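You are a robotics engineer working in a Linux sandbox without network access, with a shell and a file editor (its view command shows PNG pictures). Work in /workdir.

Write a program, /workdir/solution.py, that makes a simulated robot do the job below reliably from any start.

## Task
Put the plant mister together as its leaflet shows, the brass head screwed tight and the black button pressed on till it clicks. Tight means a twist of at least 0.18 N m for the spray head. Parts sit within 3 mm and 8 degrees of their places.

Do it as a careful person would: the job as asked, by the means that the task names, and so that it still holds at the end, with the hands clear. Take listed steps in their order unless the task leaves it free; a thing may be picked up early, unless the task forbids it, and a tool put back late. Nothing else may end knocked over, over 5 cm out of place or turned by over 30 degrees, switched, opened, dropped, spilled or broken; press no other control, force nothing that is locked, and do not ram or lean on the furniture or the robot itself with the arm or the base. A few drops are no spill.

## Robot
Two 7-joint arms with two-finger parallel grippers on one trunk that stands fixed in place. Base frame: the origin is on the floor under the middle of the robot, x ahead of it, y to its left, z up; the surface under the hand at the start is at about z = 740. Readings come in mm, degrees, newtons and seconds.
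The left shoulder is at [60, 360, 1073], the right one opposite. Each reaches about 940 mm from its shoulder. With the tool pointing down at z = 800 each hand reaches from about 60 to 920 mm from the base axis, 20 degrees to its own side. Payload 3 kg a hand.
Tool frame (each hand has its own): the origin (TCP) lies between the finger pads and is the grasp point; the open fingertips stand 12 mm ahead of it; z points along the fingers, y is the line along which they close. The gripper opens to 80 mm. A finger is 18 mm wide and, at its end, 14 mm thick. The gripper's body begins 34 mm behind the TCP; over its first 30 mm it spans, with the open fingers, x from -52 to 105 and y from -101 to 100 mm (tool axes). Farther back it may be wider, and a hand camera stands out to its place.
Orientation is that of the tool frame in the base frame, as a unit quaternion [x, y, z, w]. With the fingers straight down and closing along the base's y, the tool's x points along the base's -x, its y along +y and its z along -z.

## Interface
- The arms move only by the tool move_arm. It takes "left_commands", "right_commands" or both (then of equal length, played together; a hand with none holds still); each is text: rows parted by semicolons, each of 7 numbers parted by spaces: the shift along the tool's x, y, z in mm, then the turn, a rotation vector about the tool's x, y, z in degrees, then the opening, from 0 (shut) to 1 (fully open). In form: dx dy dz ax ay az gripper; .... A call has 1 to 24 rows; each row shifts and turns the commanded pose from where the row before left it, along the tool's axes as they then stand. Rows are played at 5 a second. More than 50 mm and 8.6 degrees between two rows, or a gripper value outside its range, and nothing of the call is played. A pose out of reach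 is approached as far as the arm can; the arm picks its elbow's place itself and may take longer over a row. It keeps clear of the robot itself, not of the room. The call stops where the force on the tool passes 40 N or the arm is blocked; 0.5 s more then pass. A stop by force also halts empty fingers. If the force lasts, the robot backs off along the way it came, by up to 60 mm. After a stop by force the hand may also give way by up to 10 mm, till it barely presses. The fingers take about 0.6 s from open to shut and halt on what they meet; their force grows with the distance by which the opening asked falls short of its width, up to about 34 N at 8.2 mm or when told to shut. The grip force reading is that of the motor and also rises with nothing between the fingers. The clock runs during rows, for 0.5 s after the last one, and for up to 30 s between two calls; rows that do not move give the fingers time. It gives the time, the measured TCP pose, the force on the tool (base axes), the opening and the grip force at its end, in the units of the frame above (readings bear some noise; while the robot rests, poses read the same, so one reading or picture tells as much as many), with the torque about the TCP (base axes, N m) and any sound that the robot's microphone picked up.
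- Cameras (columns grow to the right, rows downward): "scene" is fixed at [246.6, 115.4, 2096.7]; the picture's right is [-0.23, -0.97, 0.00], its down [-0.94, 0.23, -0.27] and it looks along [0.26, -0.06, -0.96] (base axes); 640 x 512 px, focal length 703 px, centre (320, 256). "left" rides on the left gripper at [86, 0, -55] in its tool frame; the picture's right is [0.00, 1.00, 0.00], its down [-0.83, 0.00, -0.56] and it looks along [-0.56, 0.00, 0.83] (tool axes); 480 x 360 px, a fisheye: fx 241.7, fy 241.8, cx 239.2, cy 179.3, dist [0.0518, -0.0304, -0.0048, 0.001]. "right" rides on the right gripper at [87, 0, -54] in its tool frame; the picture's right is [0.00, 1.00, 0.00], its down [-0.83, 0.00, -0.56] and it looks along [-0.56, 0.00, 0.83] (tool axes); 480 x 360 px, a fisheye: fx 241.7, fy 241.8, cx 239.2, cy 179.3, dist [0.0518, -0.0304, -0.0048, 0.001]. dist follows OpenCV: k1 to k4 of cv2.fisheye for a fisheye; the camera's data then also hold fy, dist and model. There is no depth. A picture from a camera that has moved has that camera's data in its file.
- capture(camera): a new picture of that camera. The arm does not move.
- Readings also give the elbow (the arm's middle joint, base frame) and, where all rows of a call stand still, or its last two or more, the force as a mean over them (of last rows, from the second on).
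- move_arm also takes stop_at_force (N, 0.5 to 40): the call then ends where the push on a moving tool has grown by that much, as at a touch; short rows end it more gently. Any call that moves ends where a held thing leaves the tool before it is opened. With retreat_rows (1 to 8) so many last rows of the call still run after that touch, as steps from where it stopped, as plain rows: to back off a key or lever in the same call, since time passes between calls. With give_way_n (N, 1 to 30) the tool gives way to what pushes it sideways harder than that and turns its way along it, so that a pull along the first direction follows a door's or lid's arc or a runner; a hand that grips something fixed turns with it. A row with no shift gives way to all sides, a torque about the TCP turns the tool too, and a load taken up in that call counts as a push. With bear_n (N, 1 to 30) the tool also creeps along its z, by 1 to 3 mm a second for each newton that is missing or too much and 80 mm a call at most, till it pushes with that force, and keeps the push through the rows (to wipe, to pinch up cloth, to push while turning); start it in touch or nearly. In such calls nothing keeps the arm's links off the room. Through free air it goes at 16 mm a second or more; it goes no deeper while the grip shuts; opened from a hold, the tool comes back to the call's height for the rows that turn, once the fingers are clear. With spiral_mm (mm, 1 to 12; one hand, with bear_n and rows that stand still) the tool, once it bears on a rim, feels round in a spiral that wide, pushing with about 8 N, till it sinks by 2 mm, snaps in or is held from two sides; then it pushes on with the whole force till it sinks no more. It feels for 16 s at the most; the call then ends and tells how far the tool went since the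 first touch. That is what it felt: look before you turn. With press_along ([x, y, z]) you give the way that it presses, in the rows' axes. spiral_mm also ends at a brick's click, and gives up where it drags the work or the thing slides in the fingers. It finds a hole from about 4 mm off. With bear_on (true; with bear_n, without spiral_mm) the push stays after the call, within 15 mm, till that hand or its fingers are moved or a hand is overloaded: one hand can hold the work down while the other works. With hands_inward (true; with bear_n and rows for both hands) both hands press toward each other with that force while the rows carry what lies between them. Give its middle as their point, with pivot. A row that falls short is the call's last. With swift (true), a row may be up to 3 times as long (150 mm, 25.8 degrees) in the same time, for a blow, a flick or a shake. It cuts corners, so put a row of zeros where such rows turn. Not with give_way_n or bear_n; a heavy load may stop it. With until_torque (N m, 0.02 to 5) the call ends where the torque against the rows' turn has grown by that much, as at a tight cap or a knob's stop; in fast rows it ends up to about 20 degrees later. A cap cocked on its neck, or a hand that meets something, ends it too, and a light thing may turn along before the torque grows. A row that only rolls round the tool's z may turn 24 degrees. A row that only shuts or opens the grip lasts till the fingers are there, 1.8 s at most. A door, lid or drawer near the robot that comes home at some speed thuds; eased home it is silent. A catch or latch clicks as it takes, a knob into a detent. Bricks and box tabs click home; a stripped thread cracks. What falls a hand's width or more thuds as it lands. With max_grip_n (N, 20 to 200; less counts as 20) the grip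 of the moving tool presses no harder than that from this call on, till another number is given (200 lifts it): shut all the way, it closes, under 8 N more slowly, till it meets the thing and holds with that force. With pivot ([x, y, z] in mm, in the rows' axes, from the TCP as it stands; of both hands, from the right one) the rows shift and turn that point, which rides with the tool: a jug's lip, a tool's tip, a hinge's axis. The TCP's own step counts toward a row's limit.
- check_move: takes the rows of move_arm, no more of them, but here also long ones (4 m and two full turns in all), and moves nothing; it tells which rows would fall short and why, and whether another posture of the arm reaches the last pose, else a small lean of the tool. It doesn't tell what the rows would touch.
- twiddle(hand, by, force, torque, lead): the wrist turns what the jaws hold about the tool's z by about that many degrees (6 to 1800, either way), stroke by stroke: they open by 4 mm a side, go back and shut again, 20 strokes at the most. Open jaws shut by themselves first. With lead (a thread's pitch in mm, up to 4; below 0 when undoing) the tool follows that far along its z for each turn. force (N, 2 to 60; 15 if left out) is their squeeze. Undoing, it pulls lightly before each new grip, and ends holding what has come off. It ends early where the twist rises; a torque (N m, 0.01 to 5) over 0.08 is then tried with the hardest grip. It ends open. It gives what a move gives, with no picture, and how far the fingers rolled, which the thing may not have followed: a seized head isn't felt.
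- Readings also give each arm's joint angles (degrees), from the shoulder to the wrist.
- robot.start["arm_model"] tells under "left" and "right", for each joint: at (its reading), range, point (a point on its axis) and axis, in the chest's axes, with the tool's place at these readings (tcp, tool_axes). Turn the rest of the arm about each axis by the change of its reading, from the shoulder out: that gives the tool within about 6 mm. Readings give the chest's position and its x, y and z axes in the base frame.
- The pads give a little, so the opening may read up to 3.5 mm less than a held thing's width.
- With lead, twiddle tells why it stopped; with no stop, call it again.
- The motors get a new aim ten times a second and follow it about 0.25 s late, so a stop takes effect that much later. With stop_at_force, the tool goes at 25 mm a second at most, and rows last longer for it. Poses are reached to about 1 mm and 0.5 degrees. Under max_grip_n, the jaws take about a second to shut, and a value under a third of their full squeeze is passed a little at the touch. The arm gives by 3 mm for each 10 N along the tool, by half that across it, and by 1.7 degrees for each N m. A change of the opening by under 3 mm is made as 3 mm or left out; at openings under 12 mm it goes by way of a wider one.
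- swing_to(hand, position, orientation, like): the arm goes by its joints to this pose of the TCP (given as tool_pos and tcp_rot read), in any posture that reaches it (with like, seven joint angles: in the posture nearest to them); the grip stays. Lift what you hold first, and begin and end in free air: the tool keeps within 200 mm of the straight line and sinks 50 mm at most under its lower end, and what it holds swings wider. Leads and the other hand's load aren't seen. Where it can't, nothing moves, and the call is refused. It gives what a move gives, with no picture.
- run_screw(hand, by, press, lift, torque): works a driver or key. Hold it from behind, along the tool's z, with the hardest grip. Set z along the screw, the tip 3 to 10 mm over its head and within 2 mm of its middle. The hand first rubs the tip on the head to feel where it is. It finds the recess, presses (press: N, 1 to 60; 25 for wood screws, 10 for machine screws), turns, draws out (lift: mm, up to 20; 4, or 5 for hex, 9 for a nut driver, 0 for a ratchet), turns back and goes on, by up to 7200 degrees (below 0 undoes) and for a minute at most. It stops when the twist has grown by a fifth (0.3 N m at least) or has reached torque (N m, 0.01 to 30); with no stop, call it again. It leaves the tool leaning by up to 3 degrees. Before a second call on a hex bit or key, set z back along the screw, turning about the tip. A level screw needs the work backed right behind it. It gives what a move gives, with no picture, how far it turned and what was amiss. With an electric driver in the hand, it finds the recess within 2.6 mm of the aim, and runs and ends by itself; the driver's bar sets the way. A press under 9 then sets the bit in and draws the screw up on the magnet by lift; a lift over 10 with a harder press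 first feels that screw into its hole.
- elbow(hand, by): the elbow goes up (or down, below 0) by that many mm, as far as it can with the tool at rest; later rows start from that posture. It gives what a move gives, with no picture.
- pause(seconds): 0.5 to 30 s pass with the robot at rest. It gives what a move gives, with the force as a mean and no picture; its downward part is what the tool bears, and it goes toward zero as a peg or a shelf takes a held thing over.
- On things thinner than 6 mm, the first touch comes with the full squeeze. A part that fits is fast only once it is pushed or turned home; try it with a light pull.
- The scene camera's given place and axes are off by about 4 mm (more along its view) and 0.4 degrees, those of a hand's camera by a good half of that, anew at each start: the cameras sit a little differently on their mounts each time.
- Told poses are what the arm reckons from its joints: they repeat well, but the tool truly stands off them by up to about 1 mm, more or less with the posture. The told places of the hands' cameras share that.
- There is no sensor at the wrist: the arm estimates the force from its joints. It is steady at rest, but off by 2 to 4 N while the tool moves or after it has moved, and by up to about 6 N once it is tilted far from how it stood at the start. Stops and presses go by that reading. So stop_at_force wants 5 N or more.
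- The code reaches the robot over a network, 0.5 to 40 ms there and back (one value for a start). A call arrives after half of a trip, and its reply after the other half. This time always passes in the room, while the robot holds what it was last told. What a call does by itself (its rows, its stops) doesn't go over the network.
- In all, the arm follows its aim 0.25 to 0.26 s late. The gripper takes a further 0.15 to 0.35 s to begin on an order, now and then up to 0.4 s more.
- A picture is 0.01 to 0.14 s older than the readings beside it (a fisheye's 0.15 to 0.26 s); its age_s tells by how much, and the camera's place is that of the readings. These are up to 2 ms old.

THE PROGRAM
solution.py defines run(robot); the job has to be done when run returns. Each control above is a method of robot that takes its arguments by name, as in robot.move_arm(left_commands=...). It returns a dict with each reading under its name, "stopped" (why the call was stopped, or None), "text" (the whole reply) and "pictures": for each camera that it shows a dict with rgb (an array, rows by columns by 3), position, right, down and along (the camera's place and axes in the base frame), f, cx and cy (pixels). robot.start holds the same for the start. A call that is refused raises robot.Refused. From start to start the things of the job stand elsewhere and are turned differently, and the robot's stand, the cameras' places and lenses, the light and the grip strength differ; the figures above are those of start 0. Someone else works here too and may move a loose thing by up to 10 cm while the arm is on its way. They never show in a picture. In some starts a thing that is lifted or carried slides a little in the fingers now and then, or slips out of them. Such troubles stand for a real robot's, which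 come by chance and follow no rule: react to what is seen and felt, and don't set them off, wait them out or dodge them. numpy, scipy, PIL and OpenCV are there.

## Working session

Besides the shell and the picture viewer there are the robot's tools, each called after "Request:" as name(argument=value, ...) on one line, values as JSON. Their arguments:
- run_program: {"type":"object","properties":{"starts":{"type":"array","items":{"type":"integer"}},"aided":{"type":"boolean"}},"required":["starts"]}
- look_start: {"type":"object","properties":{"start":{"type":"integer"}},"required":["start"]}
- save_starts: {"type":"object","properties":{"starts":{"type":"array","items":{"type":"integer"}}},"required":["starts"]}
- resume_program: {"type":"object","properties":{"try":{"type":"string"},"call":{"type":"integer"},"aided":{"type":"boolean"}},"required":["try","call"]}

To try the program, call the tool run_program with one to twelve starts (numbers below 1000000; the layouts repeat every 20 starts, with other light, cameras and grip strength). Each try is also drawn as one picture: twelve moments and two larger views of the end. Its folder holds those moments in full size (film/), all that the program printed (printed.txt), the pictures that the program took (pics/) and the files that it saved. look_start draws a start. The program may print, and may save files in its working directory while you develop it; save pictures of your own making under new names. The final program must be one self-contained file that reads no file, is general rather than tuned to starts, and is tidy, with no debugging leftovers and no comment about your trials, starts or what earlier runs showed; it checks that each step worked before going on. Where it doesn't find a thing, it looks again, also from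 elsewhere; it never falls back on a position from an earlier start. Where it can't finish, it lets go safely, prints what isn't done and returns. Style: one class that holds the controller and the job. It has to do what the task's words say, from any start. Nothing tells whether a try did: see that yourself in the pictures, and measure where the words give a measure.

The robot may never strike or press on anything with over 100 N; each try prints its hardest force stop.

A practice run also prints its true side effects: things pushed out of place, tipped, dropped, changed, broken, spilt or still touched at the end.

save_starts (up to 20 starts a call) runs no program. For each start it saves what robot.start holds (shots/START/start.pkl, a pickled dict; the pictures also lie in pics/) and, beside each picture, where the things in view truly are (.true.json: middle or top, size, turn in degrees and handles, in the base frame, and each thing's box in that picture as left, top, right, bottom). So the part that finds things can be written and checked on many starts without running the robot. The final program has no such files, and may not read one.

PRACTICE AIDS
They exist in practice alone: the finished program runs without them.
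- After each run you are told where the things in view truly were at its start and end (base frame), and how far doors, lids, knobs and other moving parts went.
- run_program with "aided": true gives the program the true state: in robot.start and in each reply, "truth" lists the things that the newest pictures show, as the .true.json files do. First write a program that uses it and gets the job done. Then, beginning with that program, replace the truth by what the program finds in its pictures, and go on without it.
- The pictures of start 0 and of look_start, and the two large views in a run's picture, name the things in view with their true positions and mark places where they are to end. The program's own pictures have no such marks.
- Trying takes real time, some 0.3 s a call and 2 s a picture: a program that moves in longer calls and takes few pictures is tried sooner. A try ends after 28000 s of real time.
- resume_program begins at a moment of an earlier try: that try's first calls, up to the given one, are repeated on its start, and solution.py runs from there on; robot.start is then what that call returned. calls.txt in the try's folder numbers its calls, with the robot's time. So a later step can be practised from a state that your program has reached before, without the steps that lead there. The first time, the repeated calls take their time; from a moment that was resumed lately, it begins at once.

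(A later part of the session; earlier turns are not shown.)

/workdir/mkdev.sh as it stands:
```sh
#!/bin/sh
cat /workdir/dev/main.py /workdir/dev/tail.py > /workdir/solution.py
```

```bash
cd /workdir; sed -n 420,800p dev/main.py
```

```text
        self.up = dict.fromkeys(PARTS, UP)  # their axes
        self.handled = set()  # parts that have been in a hand, so that they may have toppled
        self.mistaken = []  # places where a fallen part seemed to be, but was not
        self.tried = []  # the grips that have missed since the last one that held
        self.first_tints = {}  # what the first picture from each place of the survey showed
        self.stack = {'bottle': 0.0}  # the parts put together so far, with their heights
        self.nozzle = 0.0
        self.turned = 0.0
        self.rack = self.table = self.clutter = None
        self.held = self.hold = None

    # Moving

    def call(self, control, **arguments):
        try:
            reply = control(**arguments)
        except self.robot.Refused as refusal:
            raise RuntimeError(f'a move was refused: {refusal}') from refusal
        self.readings.update(reply)
        return reply

    def tcp(self, hand):
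        return np.array(self.readings[hand + '_tool_pos'], float)

    def axes(self, hand):
        return Rotation.from_quat(self.readings[hand + '_tcp_rot']).as_matrix()

    def width(self, hand):
        return self.readings[hand + '_width']

    def angles(self, hand):
        """The yaw, unwound to follow the wrist, and the lean."""
        axes = self.axes(hand)
        yaw = self.yaw[hand] + wrap(bearing(axes[:, 1]) - 90 - self.yaw[hand])
        return np.array([yaw, 90 + np.degrees(np.arctan2(axes[2, 2], axes[2, 0]))])

    def play(self, hand, rows, **options):
        text = '; '.join(' '.join(f'{value:.3f}' for value in [*row, self.opening[hand]]) for row in rows)
        reply = self.call(self.robot.move_arm, **{hand + '_commands': text}, **options)
        self.yaw[hand] = self.angles(hand)[0]
        return reply

    def glide(self, hand, to, yaw=None, lean=None, step=40, **options):
        """Goes straight toward a pose and gives the last reply, also where it was stopped."""
        start, axes, first = self.tcp(hand), self.axes(hand), self.angles(hand)
        last = np.array([first[0] if yaw is None else yaw, first[1] if lean is None else lean])
        count = int(max(np.linalg.norm(to - start) / step, np.linalg.norm(last - first) / 8)) + 1
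        rows = []
        for angles in np.linspace(first, last, count + 1)[1:]:
            turn = Rotation.from_matrix(axes.T @ tool_axes(*angles))
            rows.append([*(axes.T @ (to - start) / count), *turn.as_rotvec(degrees=True)])
            axes = tool_axes(*angles)
        for index in range(0, count, 20):
            reply = self.play(hand, rows[index:index + 20], **options)
            if reply['stopped']:
                break
        return reply

    def move(self, hand, to, yaw=None, lean=None, within=2.0, **options):
        """Goes straight to a pose, and makes up for what it fell short."""
        for _ in range(2):
            stopped = self.glide(hand, to, yaw, lean, **options)['stopped']
            if stopped:
                raise RuntimeError(f'the {hand} hand was stopped: {stopped}')
            miss = np.linalg.norm(self.tcp(hand) - to)
            if miss < within:
                return
        if miss > 4:
            raise RuntimeError(f'the {hand} hand fell {miss:.0f} mm short')

    def roll(self, hand, by):
        """Turns the hand clockwise about its own axis, in calls that keep the yaw unambiguous."""
        calls = int(abs(by) / 170) + 1
        rows = int(abs(by) / calls / 15) + 1
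        for _ in range(calls):
            stopped = self.play(hand, [[0, 0, 0, 0, 0, by / calls / rows]] * rows)['stopped']
            if stopped:
                raise RuntimeError(f'the {hand} hand was stopped: {stopped}')

    def jaws(self, hand, width):
        self.opening[hand] = min(width / 80, 1.0)
        return self.play(hand, [STILL])[hand + '_width']

    def travel(self, hand, to, yaw, lean=0.0):
        """Goes up, across over everything on the table, and down."""
        if self.tcp(hand)[2] < TRAVEL - 5:
            self.move(hand, raised(self.tcp(hand), TRAVEL - TABLE), within=80)
        if self.angles(hand)[1] > 30:
            self.move(hand, raised(self.tcp(hand), TRAVEL - TABLE), lean=0, within=20)
        self.move(hand, raised(to, max(to[2], TRAVEL) - TABLE), yaw, lean)
        if to[2] < TRAVEL:
            self.move(hand, to, yaw, lean)

    def park(self, hand):
        if np.linalg.norm(self.tcp(hand) - PARK[hand]) > 10:
            self.travel(hand, PARK[hand], 0.0)

    def make_room(self, hand):
        self.park(OTHER[hand])

    def swing(self, hand, to, yaw, lean, posture):
        orientation = Rotation.from_matrix(tool_axes(yaw, lean)).as_quat()
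        self.call(self.robot.swing_to, hand=hand, position=to.tolist(), orientation=orientation.tolist(), like=posture)
        self.yaw[hand] = yaw

    # Looking

    def look(self, hand):
        self.call(self.robot.pause, seconds=0.5)
        picture = self.call(self.robot.capture, camera=hand)['pictures'][hand]
        held = self.load() if self.held and self.held.hand == hand else []
        return make_view(picture, self.cameras[hand], self.tcp(hand), self.axes(hand), self.width(hand), held)

    def load(self):
        """The pieces of the held part."""
        axes = self.axes(self.held.hand)
        return slices(self.held.name, self.tcp(self.held.hand) + axes @ self.held.offset, axes @ self.held.axis)

    def pieces(self, name):
        """A part as it rests; the bottle with all that shows on it."""
        base, axis = self.at[name], self.up[name]
        if name != 'bottle':
            return slices(name, base, axis)
        cover = self.stack['head'] + PARTS['head'].length if 'head' in self.stack else NECK_TOP
        return [(points, tint) for part, height in self.stack.items()
                for points, tint in slices(part, base + height * axis, axis, bores='head' not in self.stack)
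                if part not in RACKED or points[-1, 2] > base[2] + cover]

    def slot(self, name):
        along = (RACKED.index(name) - 1) * RACK_PITCH
        return raised(self.rack.centre + along * unit(self.rack.yaw), PARTS[name].rest)

    def on_rack(self, points):
        along, across = ((points - self.rack.centre) @ unit(self.rack.yaw + turn) for turn in (0, 90))
        return (abs(along) < RACK_SIZE[0] / 2 + 2) & (abs(across) < RACK_SIZE[1] / 2 + 2)

    def floor(self, name):
        """The height below which the rack hides a part."""
        return RACK_RIM if 3 < self.at[name][2] - TABLE < RACK_TOP - 2 and tilt(self.up[name]) < 45 else 0

    def track(self, views, name, shift=15):
        """Corrects the place of a part, and the nozzle's direction with it. False where it is not there any more."""
        place = fit(views, self.pieces(name), self.at[name], (shift, shift, 0), self.floor(name))
        if place.score < 0.3:
            return False
        self.at[name] = place.base
        if name == ('bottle' if 'head' in self.stack else 'head') and abs(self.up[name][2]) > 0.9:
            brass = [piece for piece in self.pieces(name) if piece[1] == BRASS]
            base = place.base + self.stack.get('head', 0) * UP
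            self.nozzle = find_nozzle(views, base, self.up[name], brass, self.nozzle)
        return True

    def survey(self):
        """Finds all parts from above, from other places if need be."""
        views = []
        for near, far, side in ((560, 610, 170), (480, 660, 260), (640, 520, 90)):
            for hand, sign in (('left', 1), ('right', -1)):
                self.make_room(hand)
                for x, y, yaw in ((far, side, -10), (near, 20, 10)):
                    self.travel(hand, np.array([x, sign * y, 1040.0]), sign * yaw, 10)
                    view = self.look(hand)
                    view.before = self.first_tints.get((hand, x))
                    self.first_tints.setdefault((hand, x), view.tints)
                    views.append(view)
            missing = self.identify(views)
            if missing == 'spring' and 'barrel' in self.stack and self.check_spring(hand):
                missing = self.identify(views)
            if not missing:
                return
        raise RuntimeError(f'the {missing} is nowhere to be seen')

    def identify(self, views):
        """Notes the table and the parts that the views show. Gives the name of a thing that they don't, if any."""
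        self.table = chart(views)
        region = (ndimage.uniform_filter(self.table.wood, 31) > 0.3) & (self.table.leaflet < 20)
        if 'barrel' not in self.stack:
            self.find_rack(views, region)
        if self.rack is None or not self.find(views, 'bottle', region):
            return 'bottle' if self.rack else 'rack'
        newest = list(self.stack)[-1]
        if not self.sits(views, newest):
            del self.stack[newest]
        self.at = {name: base for name, base in self.at.items() if name == 'bottle' or name not in self.stack}
        for name in PARTS:
            if name not in self.stack and not (self.held and self.held.name == name or self.find(views, name, region)):
                return name
        self.track(views, 'bottle' if 'head' in self.stack else 'head', 3)
        if self.clutter is None:
            frames = self.table.copper & ~np.any([apart(GRID, base) < 100 for base in self.at.values()], 0)
            self.clutter = ndimage.binary_erosion(ndimage.binary_dilation(frames, np.ones((45, 7))), np.ones((39, 1)))
        return None

    def find(self, views, name, region):
        """Notes the likeliest pose of a part, if the views show it."""
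        part = PARTS[name]
        if name in self.handled:
            known = [piece for other in self.at if other != name for piece in self.pieces(other)]
            views = [masked(view, known) for view in views]
        places = self.as_laid_out(views, name, region)
        if name in self.handled:
            places += self.as_fallen(views, name, region)
        if not places:
            return False
        best = max(places, key=lambda place: place.score + 0.04 * (tilt(place.axis) < 0.1)
                   - apart(place.base, self.at.get(name, place.base)) / 1500)
        base, axis = best.base, best.axis if tilt(best.axis) > 4 else UP
        if name == 'button' and name in self.handled:
            middle = base + part.length / 2 * axis
            axis = button_axis(views, middle, axis)
            base = middle - part.length / 2 * axis
        if name in RACKED and name not in self.handled:
            self.rack.centre += base - self.slot(name)
        self.at[name], self.up[name] = base, axis
        return True

    def as_laid_out(self, views, name, region):
        """The places where a part seems to stand as it was laid out: in the rack, or on the table."""
        enough = {'barrel': 0.2, 'button': 0.68}.get(name, 0.4)
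        if name not in RACKED:
            places = search(views, name, region)
        else:
            places = [fit_part(views, name, self.slot(name), (8, 8, 0), RACK_RIM)]
            if places[0].score < enough and name not in self.handled:
                places = search(views, name, region, PARTS[name].rest, floor=RACK_RIM)
        return [place for place in places if place.score >= enough]

    def as_fallen(self, views, name, region):
        """The places where a part seems to lean in its slot, to stand or lie on the table or the rack, or to be
        propped up."""
        part, places = PARTS[name], []
        region = region & ~np.any([self.clutter, *(apart(GRID, spot) < 20 for spot in self.mistaken)], 0)
        if part.sway:
            places += [fit_part(views, name, self.slot(name), (6, 6, 0), RACK_RIM, UP, (part.sway, part.sway, 0))]
        places += search(views, name, region, 0, (UP, -UP)) + search(changes(views), name, region, 0, fan(part.slope))
        for axes in ((UP, -UP), fan(part.slope)):
            places += search(views, name, region & self.on_rack(GRID), RACK_TOP, axes)
        if part.length > 50 and all(place.score < 0.55 for place in places):
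            for slope in (0.55, -0.55):
                places += search(changes(views), name, region, 0, fan(slope))
        return [place for place in places if place.score >= (0.28 if views[0].before else 0.35)]

    def find_rack(self, views, region):
        """The rack is where a barrel, a spring and a plunger stand in a row."""
        best = 1.1
        for barrel, plunger in product(*(search(views, name, region, PARTS[name].rest, floor=RACK_RIM)
                                         for name in ('barrel', 'plunger'))):
            if abs(apart(barrel.base, plunger.base) - 2 * RACK_PITCH) < 12:
                middle = raised((barrel.base + plunger.base) / 2, PARTS['spring'].rest)
                spring = fit_part(views, 'spring', middle, (6, 6, 0), RACK_RIM)
                if barrel.score + spring.score + plunger.score > best:
                    best = barrel.score + spring.score + plunger.score
                    self.rack = SimpleNamespace(centre=spring.base, yaw=bearing(plunger.base - barrel.base))

    def examine(self, hand, name):
        """Looks at a part from close by and from three sides, to tell how it rests."""
        points, clearance, views = corners(self.pieces(name)), self.obstacles(), []
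        middle = points.mean(0)
        self.opening[hand] = 1.0
        for yaw in bearing(middle - SHOULDER[hand]) + np.array([-80, 0, 80]):
            height = headroom(clearance, hand_points(middle * [1, 1, 0], yaw, 0, 80), points[:, 2].max() + 55)
            self.travel(hand, raised(middle, height - TABLE), yaw)
            views.append(self.look(hand))
        if not self.find(views, name, apart(GRID, middle) < 40):
            self.mistaken.append(middle)
            raise RuntimeError(f'the {name} is not where it seemed to be')
        if name == 'head':
            self.track(views, name, 2)

    def sits(self, views, name):
        """Whether a part shows at its place on the bottle; at another height it would seem to be off the axis."""
        if name in ('bottle', 'spring'):
            return True
        floor = self.top(name) + 1 if name in RACKED else 0
        place = fit_part(views, name, raised(self.at['bottle'], self.stack[name]), (12, 12, 0), floor)
        return place.score > 0.25 and apart(place.base, self.at['bottle']) < 7

    def check_spring(self, hand):
        """Looks straight down the barrel, from several sides if need be, and notes whether the spring is in it."""
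        self.stack.pop('spring', None)
        mouth = raised(self.at['bottle'], self.top())
        for turn in (80, 120, -80):
            yaw = bearing(mouth - SHOULDER[hand]) + turn * INWARD[hand]
            self.travel(hand, raised(mouth - tool_axes(yaw) @ self.cameras[hand].mount, TRAVEL - TABLE), yaw)
            if dark_area(self.look(hand), mouth) < EMPTY_BORE:
                self.stack['spring'] = PARTS['spring'].seat
                return True
        return False

    def top(self, but=None):
        """The height of the assembly."""
        return max(height + PARTS[name].length for name, height in self.stack.items() if name != but)

    # Planning

    def obstacles(self, *without):
        """Gives a function that tells the clearance of points from everything on the table but these things."""
        tops = np.maximum(self.table.leaflet, 160.0 * self.clutter)
        tops[self.on_rack(GRID)] = 0 if 'rack' in without else RACK_TOP
        for name in set(self.at) - set(without):
            pieces = [points for points, _ in self.pieces(name)]
            if name == 'head':
                nozzle = self.at[name] + NOZZLE_HEIGHT * self.up[name] + 4 * UP
                pieces += [nozzle + np.outer([d, d + 4], unit(self.nozzle)) for d in np.arange(20, NOZZLE_REACH - 4, 4)]
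            for points in pieces:
                inside = apart(GRID, points.mean(0)) < apart(points, points.mean(0)).max() + 2
                tops[inside] = np.maximum(tops[inside], points[:, 2].max() - TABLE)
        rows, columns, levels = np.nonzero(tops[..., None] > np.arange(0, 270, CELL))
        tree = cKDTree(GRID[rows, columns] + (levels[:, None] + 1) * CELL * UP)
        return lambda points: min(tree.query(points, distance_upper_bound=30)[0].min(), 30)

    def choose_hand(self, *places):
        return min(SHOULDER, key=lambda hand: max(apart(place, SHOULDER[hand]) for place in places))

    def standing_grips(self, name, heading):
        """The grips on a part that stands upright. The head's nozzle passes between the fingers or points at one."""
        part = PARTS[name]
        for yaw in heading + np.arange(-100, 101, 4.0):
            skew = abs(wrap(self.nozzle - yaw, 180)) if name == 'head' else 0
            extra = NOZZLE_REACH - part.width / 2 if skew >= 88 else 0
            if skew <= 40 or extra:
                yield SimpleNamespace(yaw=yaw, lean=0, upright=0, width=part.width + extra, gap=26,
                                      shift=part.grip * UP + extra / 2 * unit(self.nozzle),
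                                      cost=(abs(yaw - heading / 2) + skew) / 20)

    def toppled_grips(self, name, support):
        """The grips on a toppled part. The best let the hand hold it upright; the next best let it roll the part
        toward upright and put it down at the lean `release`; the others only serve to lay it elsewhere."""
        part, axis = PARTS[name], self.up[name]
        slant, ways = tilt(axis), []
        if name in ('head', 'button') or slant > 90 - LEAST_LEAN:
            sides = (120, 135, 225, 240) if name == 'head' else range(0, 360, 15)  # clear of the nozzle
            turns = [180] if slant < 175 else self.nozzle - bearing(axis) + np.array(sides)
            level = 11 if name == 'button' and slant < 135 else 6
            ways += [(turn, lean, level, None, min(lean + slant, MOST_LEAN), 2 + lean / 15)
                     for turn in turns for lean in (LEAST_LEAN, LEAST_LEAN / 2, 0)]
        else:
            ways += [(180, min(90 - slant, 0), part.grip, min(slant, 90), None, 0)]
            ways += [(0, 0, part.grip, -slant, None, 0)] * int(slant < 45)
        for lean in (0, -25, 25, 45) if 45 <= slant < 175 else ():
            levels = (6,) if name == 'head' else (6, part.length / 2, part.grip)
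            cost = 4 + abs(lean) / 30
            ways += [(turn, lean, level, None, lean, cost) for turn in (0, 180) for level in levels]
            ways += [(turn, lean, part.length / 2, None, lean, cost + 3) for turn in (90, 270) if part.length < 66]
        for turn, lean, level, upright, release, cost in ways:
            shift = level * axis
            shift[2] = max(shift[2], support + 1 - hand_points(0, 0, lean, 0)[:, 2].min() - self.at[name][2])
            across = 2 * np.interp(level + np.arange(-7, 8), *part.profile.T).max() - 0.5
            width = part.length if turn % 180 and slant < 175 else across
            yield SimpleNamespace(yaw=bearing(axis) + turn, lean=lean, upright=upright, release=release, width=width,
                                  gap=16, shift=shift, cost=cost - shift[2] / 30)

    def choose_grip(self, hand, name):
        """The grip with the most room for the hand. Its `upright` is the lean that then holds the part upright."""
        heading, support = bearing(self.at[name] - SHOULDER[hand]), corners(self.pieces(name))[:, 2].min()
        clearance = self.obstacles(name, *['rack'] * int(support > TABLE + RACK_TOP - 3))
        standing = tilt(self.up[name]) < 2
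        grips = []
        for grip in self.standing_grips(name, heading) if standing else self.toppled_grips(name, support):
            tcp = self.at[name] + grip.shift
            grip.yaw, grip.opening = unwind(hand, tcp, grip.yaw, grip.lean), min(grip.width + grip.gap, 80)
            if grip.yaw is not None:
                grip.room = clearance(hand_points(tcp, grip.yaw, grip.lean, grip.opening))
                grip.cost += 4 * sum(abs(grip.yaw - old.yaw) + abs(grip.lean - old.lean) < 12 for old in self.tried)
                grips.append(grip)
        if not grips:
            raise RuntimeError(f'the {name} is out of reach')
        return max(grips, key=lambda grip: min(grip.room, 22 if standing else 10) - grip.cost)

    def choose_hold(self, base, clearance):
        """The heading from which the left hand has the most room to hold a bottle from the side, and that room."""
        options = []
        for offset in range(-50, -19, 5):
            heading = bearing(base - SHOULDER['left']) + offset
            room = min(clearance(hand_points(raised(base, HOLD_HEIGHT) - back * unit(heading), heading, HOLD_LEAN, 80))
                       for back in (7, 30, 55))
            options.append((min(room, 25) - abs(offset + 30) / 20, heading, room))
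        return max(options)[1:]

    def workable(self, base, clearance, margin):
        """Whether both hands reach a bottle here, with room to turn the head and to hold the bottle."""
        if not all(470 < apart(base, shoulder) < REACH - margin for shoulder in SHOULDER.values()):
```

```bash
cd /workdir; sed -n 800,1180p dev/main.py
```

```text
        if not all(470 < apart(base, shoulder) < REACH - margin for shoulder in SHOULDER.values()):
            return False
        ring = raised(base, CROWN_GRIP + 35) + 110 * unit(np.arange(0, 360, 10))
        return min(clearance(ring), self.choose_hold(base, clearance)[1]) > 12 + margin / 2

    def free_spots(self, name):
        """Places on the bare table, the best first: away from other things, and near the part."""
        bare = ndimage.minimum_filter(ndimage.uniform_filter(self.table.wood, 15), 15) > 0.5
        bare |= apart(GRID, self.at[name]) < 60
        spots = GRID[::5, ::5][bare[::5, ::5]]
        spots = spots[(abs(spots[:, 0] - 600) <= 100) & (abs(spots[:, 1]) < 280)]
        others = [base for other, base in self.at.items() if other != name]
        others += [self.rack.centre + d * unit(self.rack.yaw) for d in (-65, 0, 65)]
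        gaps = np.min([apart(spots, other) for other in others], 0)
        order = np.argsort(apart(spots, self.at[name]) / 5 - np.minimum(gaps, 140))
        return spots[order][gaps[order] > 85]

    def spot_for(self, hand, name, turn, lean):
        """A free place where a hand can put a part down, and its yaw there: about `turn` from the heading."""
        clearance = self.obstacles(name)
        for least, spot, slack in product((25, 12), self.free_spots(name), (0, -25, 25)):
            tcp = spot + 15 * UP
            yaw = unwind(hand, tcp, bearing(spot - SHOULDER[hand]) + turn + slack, lean)
            if yaw is not None and apart(spot, SHOULDER[hand]) < REACH:
                if clearance(hand_points(tcp, yaw, lean, 80)) > least:
                    return spot, yaw
        raise RuntimeError(f'there is no room to put the {name} down')

    # Handling

    def reach_for(self, hand, name):
        """Hovers over a part until two looks agree on its place. Gives the grip to take it with."""
        for _ in range(6):
            self.make_room(hand)
            if name in self.handled:
                self.examine(hand, name)
            grip, nozzle = self.choose_grip(hand, name), self.nozzle
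            self.opening[hand] = grip.opening / 80
            self.travel(hand, raised(self.at[name] + grip.shift, TRAVEL - TABLE), grip.yaw, grip.lean)
            if name in self.handled:
                return grip
            for height in (TRAVEL - TABLE, (self.at[name] + grip.shift)[2] - TABLE + 45):
                expected = self.at[name]
                self.move(hand, raised(expected + grip.shift, height), grip.yaw, grip.lean, **caution(grip.room))
                if not self.track([self.look(hand)], name):
                    self.survey()
                    break
                if apart(self.at[name], expected) > 8 or abs(wrap(self.nozzle - nozzle)) > 8:
                    break
            else:
                return grip
        raise RuntimeError(f'the {name} does not stay in one place')

    def pick(self, hand, name):
        """Shuts the fingers on a part, which centres it between them, and notes how they hold it."""
        grip = self.reach_for(hand, name)
        tcp = self.at[name] + grip.shift
        self.tried.append(grip)
        self.move(hand, tcp + 20 * UP, grip.yaw, grip.lean, within=0.8, **caution(grip.room))
        self.handled.add(name)
        self.move(hand, tcp, grip.yaw, grip.lean, step=10, stop_at_force=15)
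        width = self.jaws(hand, 0)
        if abs(width - grip.width) > 4:
            self.jaws(hand, grip.opening)
            raise RuntimeError(f'the fingers shut to {width:.0f} mm on the {name}')
        self.tried = []
        into_tool = self.axes(hand).T
        offset = into_tool @ (tcp - self.tcp(hand)) * [1, 0, 1] - into_tool @ grip.shift
        self.held = SimpleNamespace(name=name, hand=hand, grip=grip, width=width, offset=offset,
                                    axis=into_tool @ self.up[name])

    def holding(self):
        return self.held is not None and abs(self.width(self.held.hand) - self.held.width) < 5

    def grip_for(self, base, yaw, lean):
        """Where the TCP has to be for the held part to be at this base."""
        return base - tool_axes(yaw, lean) @ self.held.offset

    def carry(self, goal, yaw):
        """Takes the held part through the air at its grip's lean, no higher than the things on the way need."""
        hand, lean = self.held.hand, self.held.grip.lean
        start = self.tcp(hand)
        load = (corners(self.load())[::7] - start) @ self.axes(hand)
        swept = [[x, y, 0] + points for x, y, turn in np.linspace([*start[:2], self.yaw[hand]], [*goal[:2], yaw], 16)
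                 for points in (hand_points(0, turn, lean, self.width(hand)), load @ tool_axes(turn, lean).T)]
        height = headroom(self.obstacles(self.held.name), np.vstack(swept), max(start[2], goal[2]))
        self.move(hand, raised(start, height - TABLE), step=25)
        self.move(hand, raised(goal, height - TABLE), yaw, lean, step=25)
        if height > goal[2]:
            self.move(hand, goal, yaw, lean, step=25)

    def let_go(self, rise):
        """Opens the hand and takes it up; a hand that leans far first backs out from under the nozzle."""
        hand = self.held.hand
        beneath = self.held.name == 'head' and self.angles(hand)[1] > 30
        self.jaws(hand, 80 if beneath else self.width(hand) + 20)
        self.held = None
        if beneath:
            self.move(hand, self.tcp(hand) - 35 * self.axes(hand)[:, 2], within=15, step=15)
        self.move(hand, self.tcp(hand) + rise * UP, within=15)

    def set_down(self, base, yaw, lean):
        name, hand = self.held.name, self.held.hand
        self.at[name], self.up[name] = base, tool_axes(yaw, lean) @ self.held.axis
        tcp = self.grip_for(base, yaw, lean)
        above = tcp + (25 + self.floor(name)) * UP
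        self.carry(above, yaw)
        self.move(hand, above, yaw, lean)
        self.glide(hand, tcp - UP, yaw, lean, step=5, stop_at_force=8)
        self.let_go(45)

    def upright_pose(self, base):
        """The yaw and lean at which the hand holds its part upright over this place."""
        hand, lean = self.held.hand, self.held.grip.upright
        heading = bearing(base - SHOULDER[hand])
        return heading + SIDEWAYS * INWARD[hand] if abs(lean) > 15 else heading / 2, lean

    def lay_out(self):
        """Puts the held part on a free place: rolled toward upright, or else with its top toward the shoulder."""
        name, hand, grip = self.held.name, self.held.hand, self.held.grip
        turn = SIDEWAYS * INWARD[hand] if grip.release > grip.lean else grip.yaw + 180 - bearing(self.up[name])
        spot, yaw = self.spot_for(hand, name, turn, grip.release)
        axes = tool_axes(yaw, grip.release)
        base = axes @ self.held.offset
        points = np.vstack([corners(slices(name, base, axes @ self.held.axis)), hand_points(0, yaw, grip.release, 0)])
        self.set_down(spot + base - points[:, 2].min() * UP, yaw, grip.release)

    def take(self, name):
        """Picks a part up so that the hand can hold it upright; where it rests badly, it is first put down better."""
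        for _ in range(5):
            self.pick(self.choose_hand(self.at[name], self.at['bottle']), name)
            if self.held.grip.upright is not None:
                return
            self.lay_out()
        raise RuntimeError(f'the {name} does not come to rest where the hand can take it')

    # The job

    def stand_bottle(self):
        """Moves the bottle where it can't be worked on as it rests."""
        clearance = self.obstacles('bottle', *RACKED, 'head')
        if tilt(self.up['bottle']) < 4 and self.workable(self.at['bottle'], clearance, 0):
            return
        spot = next((spot for spot in self.free_spots('bottle') if self.workable(spot, clearance, 15)), None)
        if spot is None:
            raise RuntimeError('there is no room to work on the bottle')
        self.take('bottle')
        hand = self.held.hand
        self.set_down(spot, *self.upright_pose(spot))
        self.up['bottle'] = UP
        self.move(hand, self.tcp(hand), lean=0)
        if not self.track([self.look(hand)], 'bottle'):
            raise RuntimeError('the bottle does not stand where it was put')

    def aim(self):
        """Brings the held part over the bottle, and gives the hand's yaw and lean for lowering it."""
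        hand, height = self.held.hand, self.top() + 22 + PARTS[self.held.name].profile[0, 1]
        for _ in range(5):
            expected = self.at['bottle']
            yaw, lean = self.upright_pose(expected)
            self.carry(self.grip_for(raised(expected, height), yaw, lean), yaw)
            view = self.look(hand)
            if not self.track([view], 'bottle'):
                self.survey()
                self.make_room(hand)
            elif apart(self.at['bottle'], expected) < 6:
                pump = [piece for piece in self.pieces('bottle') if piece[1] != GREEN]
                if pump:  # its outline is more exact than that of the clear wall
                    self.at['bottle'] = fit([view], pump, self.at['bottle'], (4, 4, 0), NECK_TOP + 1).base
                return yaw, lean
        raise RuntimeError('the bottle does not stay in one place')

    def lower(self, yaw, lean):
        """Lowers the held part onto the assembly; where it meets a rim, it tries again a little beside that."""
        hand, name = self.held.hand, self.held.name
        release, entry = PARTS[name].release, self.top()
        for x, y in ((0, 0), (1.8, 0), (-1.8, 0), (0, 1.5), (0, -1.5), (3.5, 0), (-3.5, 0), (5, 0), (-5, 0)):
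            foot = self.grip_for(self.at['bottle'] + tool_axes(yaw) @ [x, y, 0], yaw, lean)
            self.move(hand, foot + (entry + 10) * UP, yaw, lean, within=0.6)
            reply = self.glide(hand, foot + release * UP, yaw, lean, step=5, stop_at_force=10)
            if not self.holding():
                raise RuntimeError(f'the {name} slipped out')
            height = self.tcp(hand)[2] - foot[2]
            if name == 'button':
                if not clicked(reply):
                    reply = self.play(hand, [STILL] * 8, bear_n=20, press_along=(-self.axes(hand)[2]).tolist())
                if clicked(reply):
                    return
            elif height < release + 10:
                return
            self.move(hand, self.tcp(hand) + (entry + 10 - height) * UP, within=15)
        raise RuntimeError(f'the {name} does not go on')

    def fit_on(self, name):
        """Takes a part to the bottle, and makes sure that it sits there."""
        if name in self.stack:
            return
        if name == 'barrel':
            self.stand_bottle()
            self.handled.discard('bottle')
        self.take(name)
        part, hand, gripped = PARTS[name], self.held.hand, self.held.grip.yaw
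        self.lower(*self.aim())
        self.stack[name] = part.seat
        del self.at[name]
        self.let_go(self.top() + 35 - part.release - part.grip)
        self.move(hand, self.tcp(hand), lean=0)
        if name == 'head':
            self.nozzle += self.yaw[hand] - gripped
        if not (self.check_spring(hand) if name == 'spring' else self.sits([self.look(hand)], name)):
            raise RuntimeError(f'the {name} does not seem to sit on the bottle')

    def over_head(self, yaw):
        """Hovers with the right hand over the assembly until it is seen to be right below."""
        self.opening['right'] = 0.75
        for _ in range(4):
            expected = self.at['bottle']
            if apart(self.tcp('right'), expected) > 30:
                self.travel('right', raised(expected, 190), yaw)
            elif abs(self.yaw['right'] - yaw) > 30:
                self.roll('right', self.yaw['right'] - yaw)
            self.move('right', raised(expected, 190), yaw, 0)
            if not self.track([self.look('right')], 'bottle'):
                raise RuntimeError('the bottle is not under the hand')
            if apart(self.at['bottle'], expected) < 12:
                return
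        raise RuntimeError('the bottle does not stay in one place')

    def grip_head(self, yaw, press):
        """Grips the head with the palm on the plunger, then goes deeper by `press` for the arm to bear down."""
        self.move('right', raised(self.at['bottle'], CROWN_GRIP), yaw, 0, step=15)
        self.play('right', [STILL] * 4, bear_n=6)
        width = self.jaws('right', 0)
        if not 25 < width < 39:
            raise RuntimeError(f'the fingers shut to {width:.0f} mm on the head')
        self.play('right', [[0, 0, press, 0, 0, 0]])

    def leave_head(self):
        self.jaws('right', 60)
        self.move('right', self.tcp('right') + 55 * UP, within=15)

    def run_down(self, goal):
        """Turns the head, pressed down, past the end of its thread until the nozzle points toward `goal`."""
        self.make_room('right')
        for _ in range(16):
            heading = bearing(self.at['bottle'] - SHOULDER['right'])
            expected = self.nozzle
            yaw = heading + 100 + wrap(expected - heading - 100, 180)
            self.over_head(yaw)
            lag = wrap(self.nozzle - expected)
            self.turned -= lag
            left = max(THREAD_TURN - self.turned, 0)
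            left += (self.nozzle - left - goal + 15) % 360 - 15
            if left < 15 and self.turned > THREAD_TURN - 15:
                return
            if abs(wrap(lag, 180)) > 20:
                continue
            self.grip_head(yaw, 2)
            self.roll('right', min(left, 180, yaw - heading + 105))
            self.turned += yaw - self.yaw['right']
            self.nozzle -= yaw - self.yaw['right']
            self.stack['head'] = np.interp(self.turned, (0, THREAD_TURN), (PARTS['head'].seat, HEAD_DOWN))
            self.leave_head()
        raise RuntimeError('the head does not follow the hand')

    def hold_bottle(self, heading):
        """Grips the bottle from the side with the left hand, its wrist turned over. Gives the head's height."""
        self.make_room('left')
        self.park('left')
        self.opening['left'] = 1.0
        base, forward = self.at['bottle'], unit(heading)
        outward = unit(bearing(base - SHOULDER['left']))
        stage = raised(SHOULDER['left'] + max(apart(base, SHOULDER['left']) - 30, 580) * outward, 350)
        self.swing('left', stage, heading, HOLD_LEAN, HOLD_POSTURE)
        self.hold = SimpleNamespace(stage=stage, back=raised(base, HOLD_HEIGHT) - 55 * forward)
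        self.move('left', self.hold.back + 140 * UP, heading, HOLD_LEAN)
        self.move('left', self.hold.back + 30 * UP, heading, HOLD_LEAN, step=20)
        view = self.look('left')
        seen = fit([view], self.pieces('bottle'), base, (8, 8, 3))
        if seen.score < 0.3 or apart(seen.base, base) > 8:
            raise RuntimeError('the bottle is not in front of the hand')
        self.move('left', self.hold.back, heading, HOLD_LEAN, step=15)
        self.move('left', raised(base, HOLD_HEIGHT) - 7 * forward, heading, HOLD_LEAN, step=15)
        width = self.jaws('left', 0)
        if abs(width - 56) > 5:
            raise RuntimeError(f'the fingers shut to {width:.0f} mm on the bottle')
        home = seen.base + HEAD_DOWN * UP
        return (fit([view], slices('head', home, bores=False), home, (1, 1, 10)).base - seen.base)[2]

    def release_bottle(self):
        self.jaws('left', 80)
        if self.tcp('left')[2] < self.hold.back[2] + 130:
            self.move('left', raised(self.hold.back, self.tcp('left')[2] - TABLE), step=15)
            self.move('left', self.hold.back + 140 * UP)
        self.move('left', self.hold.stage)
        self.swing('left', PARK['left'], 0.0, 0.0, PARK_POSTURE)
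        self.hold = None

    def torque(self, *rows):
        """Plays rows with the right hand. Gives the twist between the hands, as the mean of their readings."""
        reply = self.play('right', rows)
        if reply['stopped']:
            raise RuntimeError(f'the right hand was stopped: {reply["stopped"]}')
        return (reply['right_moment'][2] - reply['left_moment'][2]) / 2

    def twist(self):
        """Turns the head on the held bottle, and gives the highest torque that the hands felt.

        Where the pads slip, a finger comes to push the nozzle; the palm on the plunger keeps the head centred.
        """
        heading = bearing(self.at['bottle'] - SHOULDER['right'])
        self.over_head(heading + 60 + wrap(self.nozzle + 138 - heading - 60))
        yaw = self.yaw['right'] + wrap(self.nozzle + 138 - self.yaw['right'])
        slack = np.mean([self.torque(STILL) for _ in range(3)])
        self.grip_head(yaw, 6)
        felt = twist = 0.0
        for _ in range(13):
            before, felt = felt, self.torque([0, 0, 0, 0, 0, 3], STILL, STILL) - slack
            twist = max(twist, (before + felt) / 2)
            if twist > FIRM:
                break
        self.nozzle -= min(yaw - self.yaw['right'], 8 if twist > TIGHT else 36)
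        self.leave_head()
        return twist

    def screw(self):
        heading, _ = self.choose_hold(self.at['bottle'], self.obstacles('bottle'))
        self.run_down(heading + 55)
        height = self.hold_bottle(heading)
        twist = self.twist()
        self.park('right')
        self.release_bottle()
        if twist < TIGHT or height > HEAD_DOWN + 3.5:
            self.turned = THREAD_TURN - 180
            raise RuntimeError(f'the head is {height - HEAD_DOWN:.0f} mm over its seat and took {twist:.2f} N m')

    def clear_hands(self):
        """Lets go of everything, where it is safe, and takes the hands away."""
        if self.holding():
            self.set_down(self.at[self.held.name], self.held.grip.yaw, self.held.grip.lean)
        self.held = None
        for hand in ('right', 'left'):
            if hand == 'left' and self.hold:
                self.release_bottle()
            self.jaws(hand, max(self.width(hand) + 10, 30) if self.tcp(hand)[2] < TRAVEL - 5 else 80)
            self.park(hand)

    def attempt(self, step, *arguments):
        for tries_left in range(7, -1, -1):
            try:
                return step(*arguments)
            except RuntimeError as trouble:
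                if not tries_left:
                    raise
                print(f'Trying again: {trouble}.')
                self.clear_hands()
                self.survey()

    def run(self):
        steps = [(f'the {name} put in', self.fit_on, name) for name in RACKED]
        steps += [('the head put on', self.fit_on, 'head'), ('the head screwed tight', self.screw),
                  ('the button clicked on', self.fit_on, 'button')]
        try:
            self.survey()
            while steps:
                self.attempt(*steps[0][1:])
                steps.pop(0)
            print('The mister is put together.')
        except RuntimeError as trouble:
            print(f'Stopped: {trouble}. Not done: {", ".join(step[0] for step in steps)}.')
        try:
            self.clear_hands()
        except RuntimeError as trouble:
            print(f'The hands are not clear: {trouble}.')


def run(robot):
    Mister(robot).run()
```

```bash
cd /workdir; cp dev/main.py dev/main_037.py; ./mkdev.sh; cat dev/tail.py; wc -l solution.py
```

```text
import pickle, traceback, copy
NAMES = dict(bottle='mister bottle', barrel='pump barrel', spring='pump spring', plunger='pump plunger', head='spray head', button='thumb button', holder='pump parts holder')
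np.set_printoptions(precision=1, suppress=True, linewidth=200)

EMPTY_PEEK = False; AREAS = []; _dark = dark_area
def dark_area(view, mouth):
    AREAS.append(float(_dark(view, mouth))); return AREAS[-1]

_axis = button_axis; SOCKETS = []
def button_axis(views, middle, axis):
    for view in views:
        f = (view.eye - middle) @ axis / np.linalg.norm(view.eye - middle); end = middle + np.sign(f) * 7.5 * axis
        a, b = (np.median(sample(view.colour, project(view, end + r * circle(axis)))[..., 1]) for r in (2, 8.5)); SOCKETS.append(f'{f:.2f}:{a - b:.2f}')
    return _axis(views, middle, axis)

class Dev(Mister):
    def __init__(self, robot):
        self.log = []; self.truth = {}; self.lines = []
        super().__init__(robot)
        self.note(robot.start, 'start')
    def note(self, rep, kind):
        tr = {k: t for t in rep.get('truth') or [] for k, v in NAMES.items() if t['name'] == v}
        self.truth.update(tr)
        tag = '/'.join(f.name for f in traceback.extract_stack() if f.filename.endswith('solution.py') and f.name not in ('run', 'note', 'call', 'attempt', 'play', '<module>'))
        self.log.append(dict(n=len(self.log), kind=kind, tag=tag, truth=tr, stopped=rep.get('stopped'), heard=rep.get('heard'), text=rep.get('text'), pictures=rep.get('pictures'),
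                             state={k: copy.copy(v) for k, v in vars(self).items() if k not in ('robot', 'log', 'truth', 'lines', 'readings')},
                             held=self.held and dict(vars(self.held)), stack=dict(self.stack), at=dict(self.at), nozzle=self.nozzle, turned=self.turned,
                             **{k: v for k, v in self.readings.items() if k.startswith(('left_', 'right_', 'time'))}))
    def call(self, control, **a):
        rep = super().call(control, **a)
        self.note(rep, 'capture' if 'camera' in a else 'pause' if 'seconds' in a else 'swing' if 'like' in a else 'move')
        return rep
    def say(self, *a): self.lines.append(f'{len(self.log) - 1} ' + ' '.join(str(v) for v in a))
    def true(self, name):
        t = self.truth[name]; p = np.array([*t['centre'][:2], t['foot_top_z'][0]], float)
        return p - 11 * unit(t['yaw'] + 180) if name == 'head' else p
    def identify(self, views):
        m = super().identify(views)
        if self.truth: self.say('survey', m, {k: round(float(apart(v, self.true(k)))) for k, v in self.at.items() if k in self.truth}, 'nozzle', wrap(self.nozzle - self.truth['head']['yaw'] - 180))
        return m
    def find(self, views, name, region):
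        r = super().find(views, name, region)
        if self.truth and name in self.handled:
            t = self.truth[name]; c = np.array(t['centre']) - (11 * unit(t['yaw'] + 180) if name == 'head' and t['tilt'] < 90 else 0)
            self.say('find', name, len(views), r, 'tilt', round(tilt(self.up[name])), 'b', round(bearing(self.up[name])), 'true', t['tilt'], 'err', self.at[name] + PARTS[name].length / 2 * self.up[name] - c, 'at', c.round(), *SOCKETS); SOCKETS.clear()
        return r
    def choose_grip(self, hand, name):
        g = super().choose_grip(hand, name)
        if name in self.handled: self.say('grip', hand, name, 'yaw', round(g.yaw), 'lean', g.lean, 'upright', g.upright and round(g.upright), 'release', getattr(g, 'release', None), 'w', round(g.width), 'room', round(g.room))
        return g
    def pick(self, hand, name):
        super().pick(hand, name)
        if self.truth: self.say('pick', hand, name, 'w', self.width(hand), 'inhand err', self.held.offset - self.axes(hand).T @ (self.true(name) - self.tcp(hand)))
    def lower(self, yaw, lean):
        target = self.at['bottle']; n = len(self.log); name, hand = self.held.name, self.held.hand
        if self.truth: self.say('aim', name, 'err', (tool_axes(yaw).T @ (target - self.true('bottle')))[:2], 'inhand err', self.held.offset - self.axes(hand).T @ (self.true(name) - self.tcp(hand)))
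        super().lower(yaw, lean)
        self.say('lowered', name, 'calls', len(self.log) - n, 'stops', sum(bool(e['stopped']) for e in self.log[n:]))
    def sits(self, views, name):
        r = super().sits(views, name)
        if self.truth and name not in ('bottle', 'spring'):
            q = fit_part(views, name, raised(self.at['bottle'], self.stack[name]), (12, 12, 0), self.top(name) + 1 if name in RACKED else 0); base, score = q.base, q.score
            self.say('sits', name, r, round(score, 2), round(apart(base, self.at['bottle']), 1), 'true', self.true(name)[2] - TABLE, self.truth[name]['tilt'])
        return r
    def over_head(self, yaw):
        e = self.nozzle
        super().over_head(yaw)
        if self.truth: self.say('over', round(self.turned), 'lag', round(wrap(self.nozzle - e)), 'nozzle err', round(wrap(self.nozzle - self.truth['head']['yaw'] - 180)), 'xy', self.axes('right').T @ (self.at['bottle'] - self.true('bottle')), 'h', self.true('head')[2] - TABLE, 'rel', (self.truth['head']['yaw'] - self.truth['bottle']['yaw']) % 360)
    def hold_bottle(self, heading):
        h = super().hold_bottle(heading); self.say('hold', round(heading), 'height', round(h, 1), 'w', self.width('left')); return h
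    def twist(self):
        n = len(self.log); r = super().twist()
        if self.truth:
            rel = [(e['truth']['head']['yaw'] - e['truth']['bottle']['yaw']) % 360 for e in self.log[n:] if 'head' in e['truth'] and 'bottle' in e['truth']]
            self.say('twist', round(r, 2), 'calls', len(self.log) - n, 'head went', wrap(rel[0] - rel[-1]), 'grip', max(e['right_gripper_force'] for e in self.log[n:]), 'h', self.true('head')[2] - TABLE)
        return r
    def fit_on(self, name):
        super().fit_on(name)
        if name == 'barrel' and EMPTY_PEEK:
            hand = min(SHOULDER, key=lambda h: apart(self.tcp(h), self.at['bottle']))
            mouth = raised(self.at['bottle'], self.top()); yaw = bearing(mouth - SHOULDER[hand]) + 80 * INWARD[hand]
            self.travel(hand, raised(mouth - tool_axes(yaw) @ self.cameras[hand].mount, TRAVEL - TABLE), yaw)
            self.say('area empty', dark_area(self.look(hand), mouth))
    def check_spring(self, hand):
        AREAS.clear(); r = super().check_spring(hand); self.say('area spring', r, AREAS); return r
    def verdict(self):
        if not self.truth: return
        b = self.true('bottle')
        self.say('END', {k: (round(apart(self.true(k), b), 1), self.true(k)[2] - TABLE, self.truth[k]['tilt']) for k in PARTS})

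def run(robot):
    job = Dev(robot)
    try:
        job.run()
        job.verdict()
    finally:
        pickle.dump(job.log, open('log.pkl', 'wb'))
        open('dev.txt', 'w').write('\n'.join(job.lines) + '\n')
1277 solution.py
```

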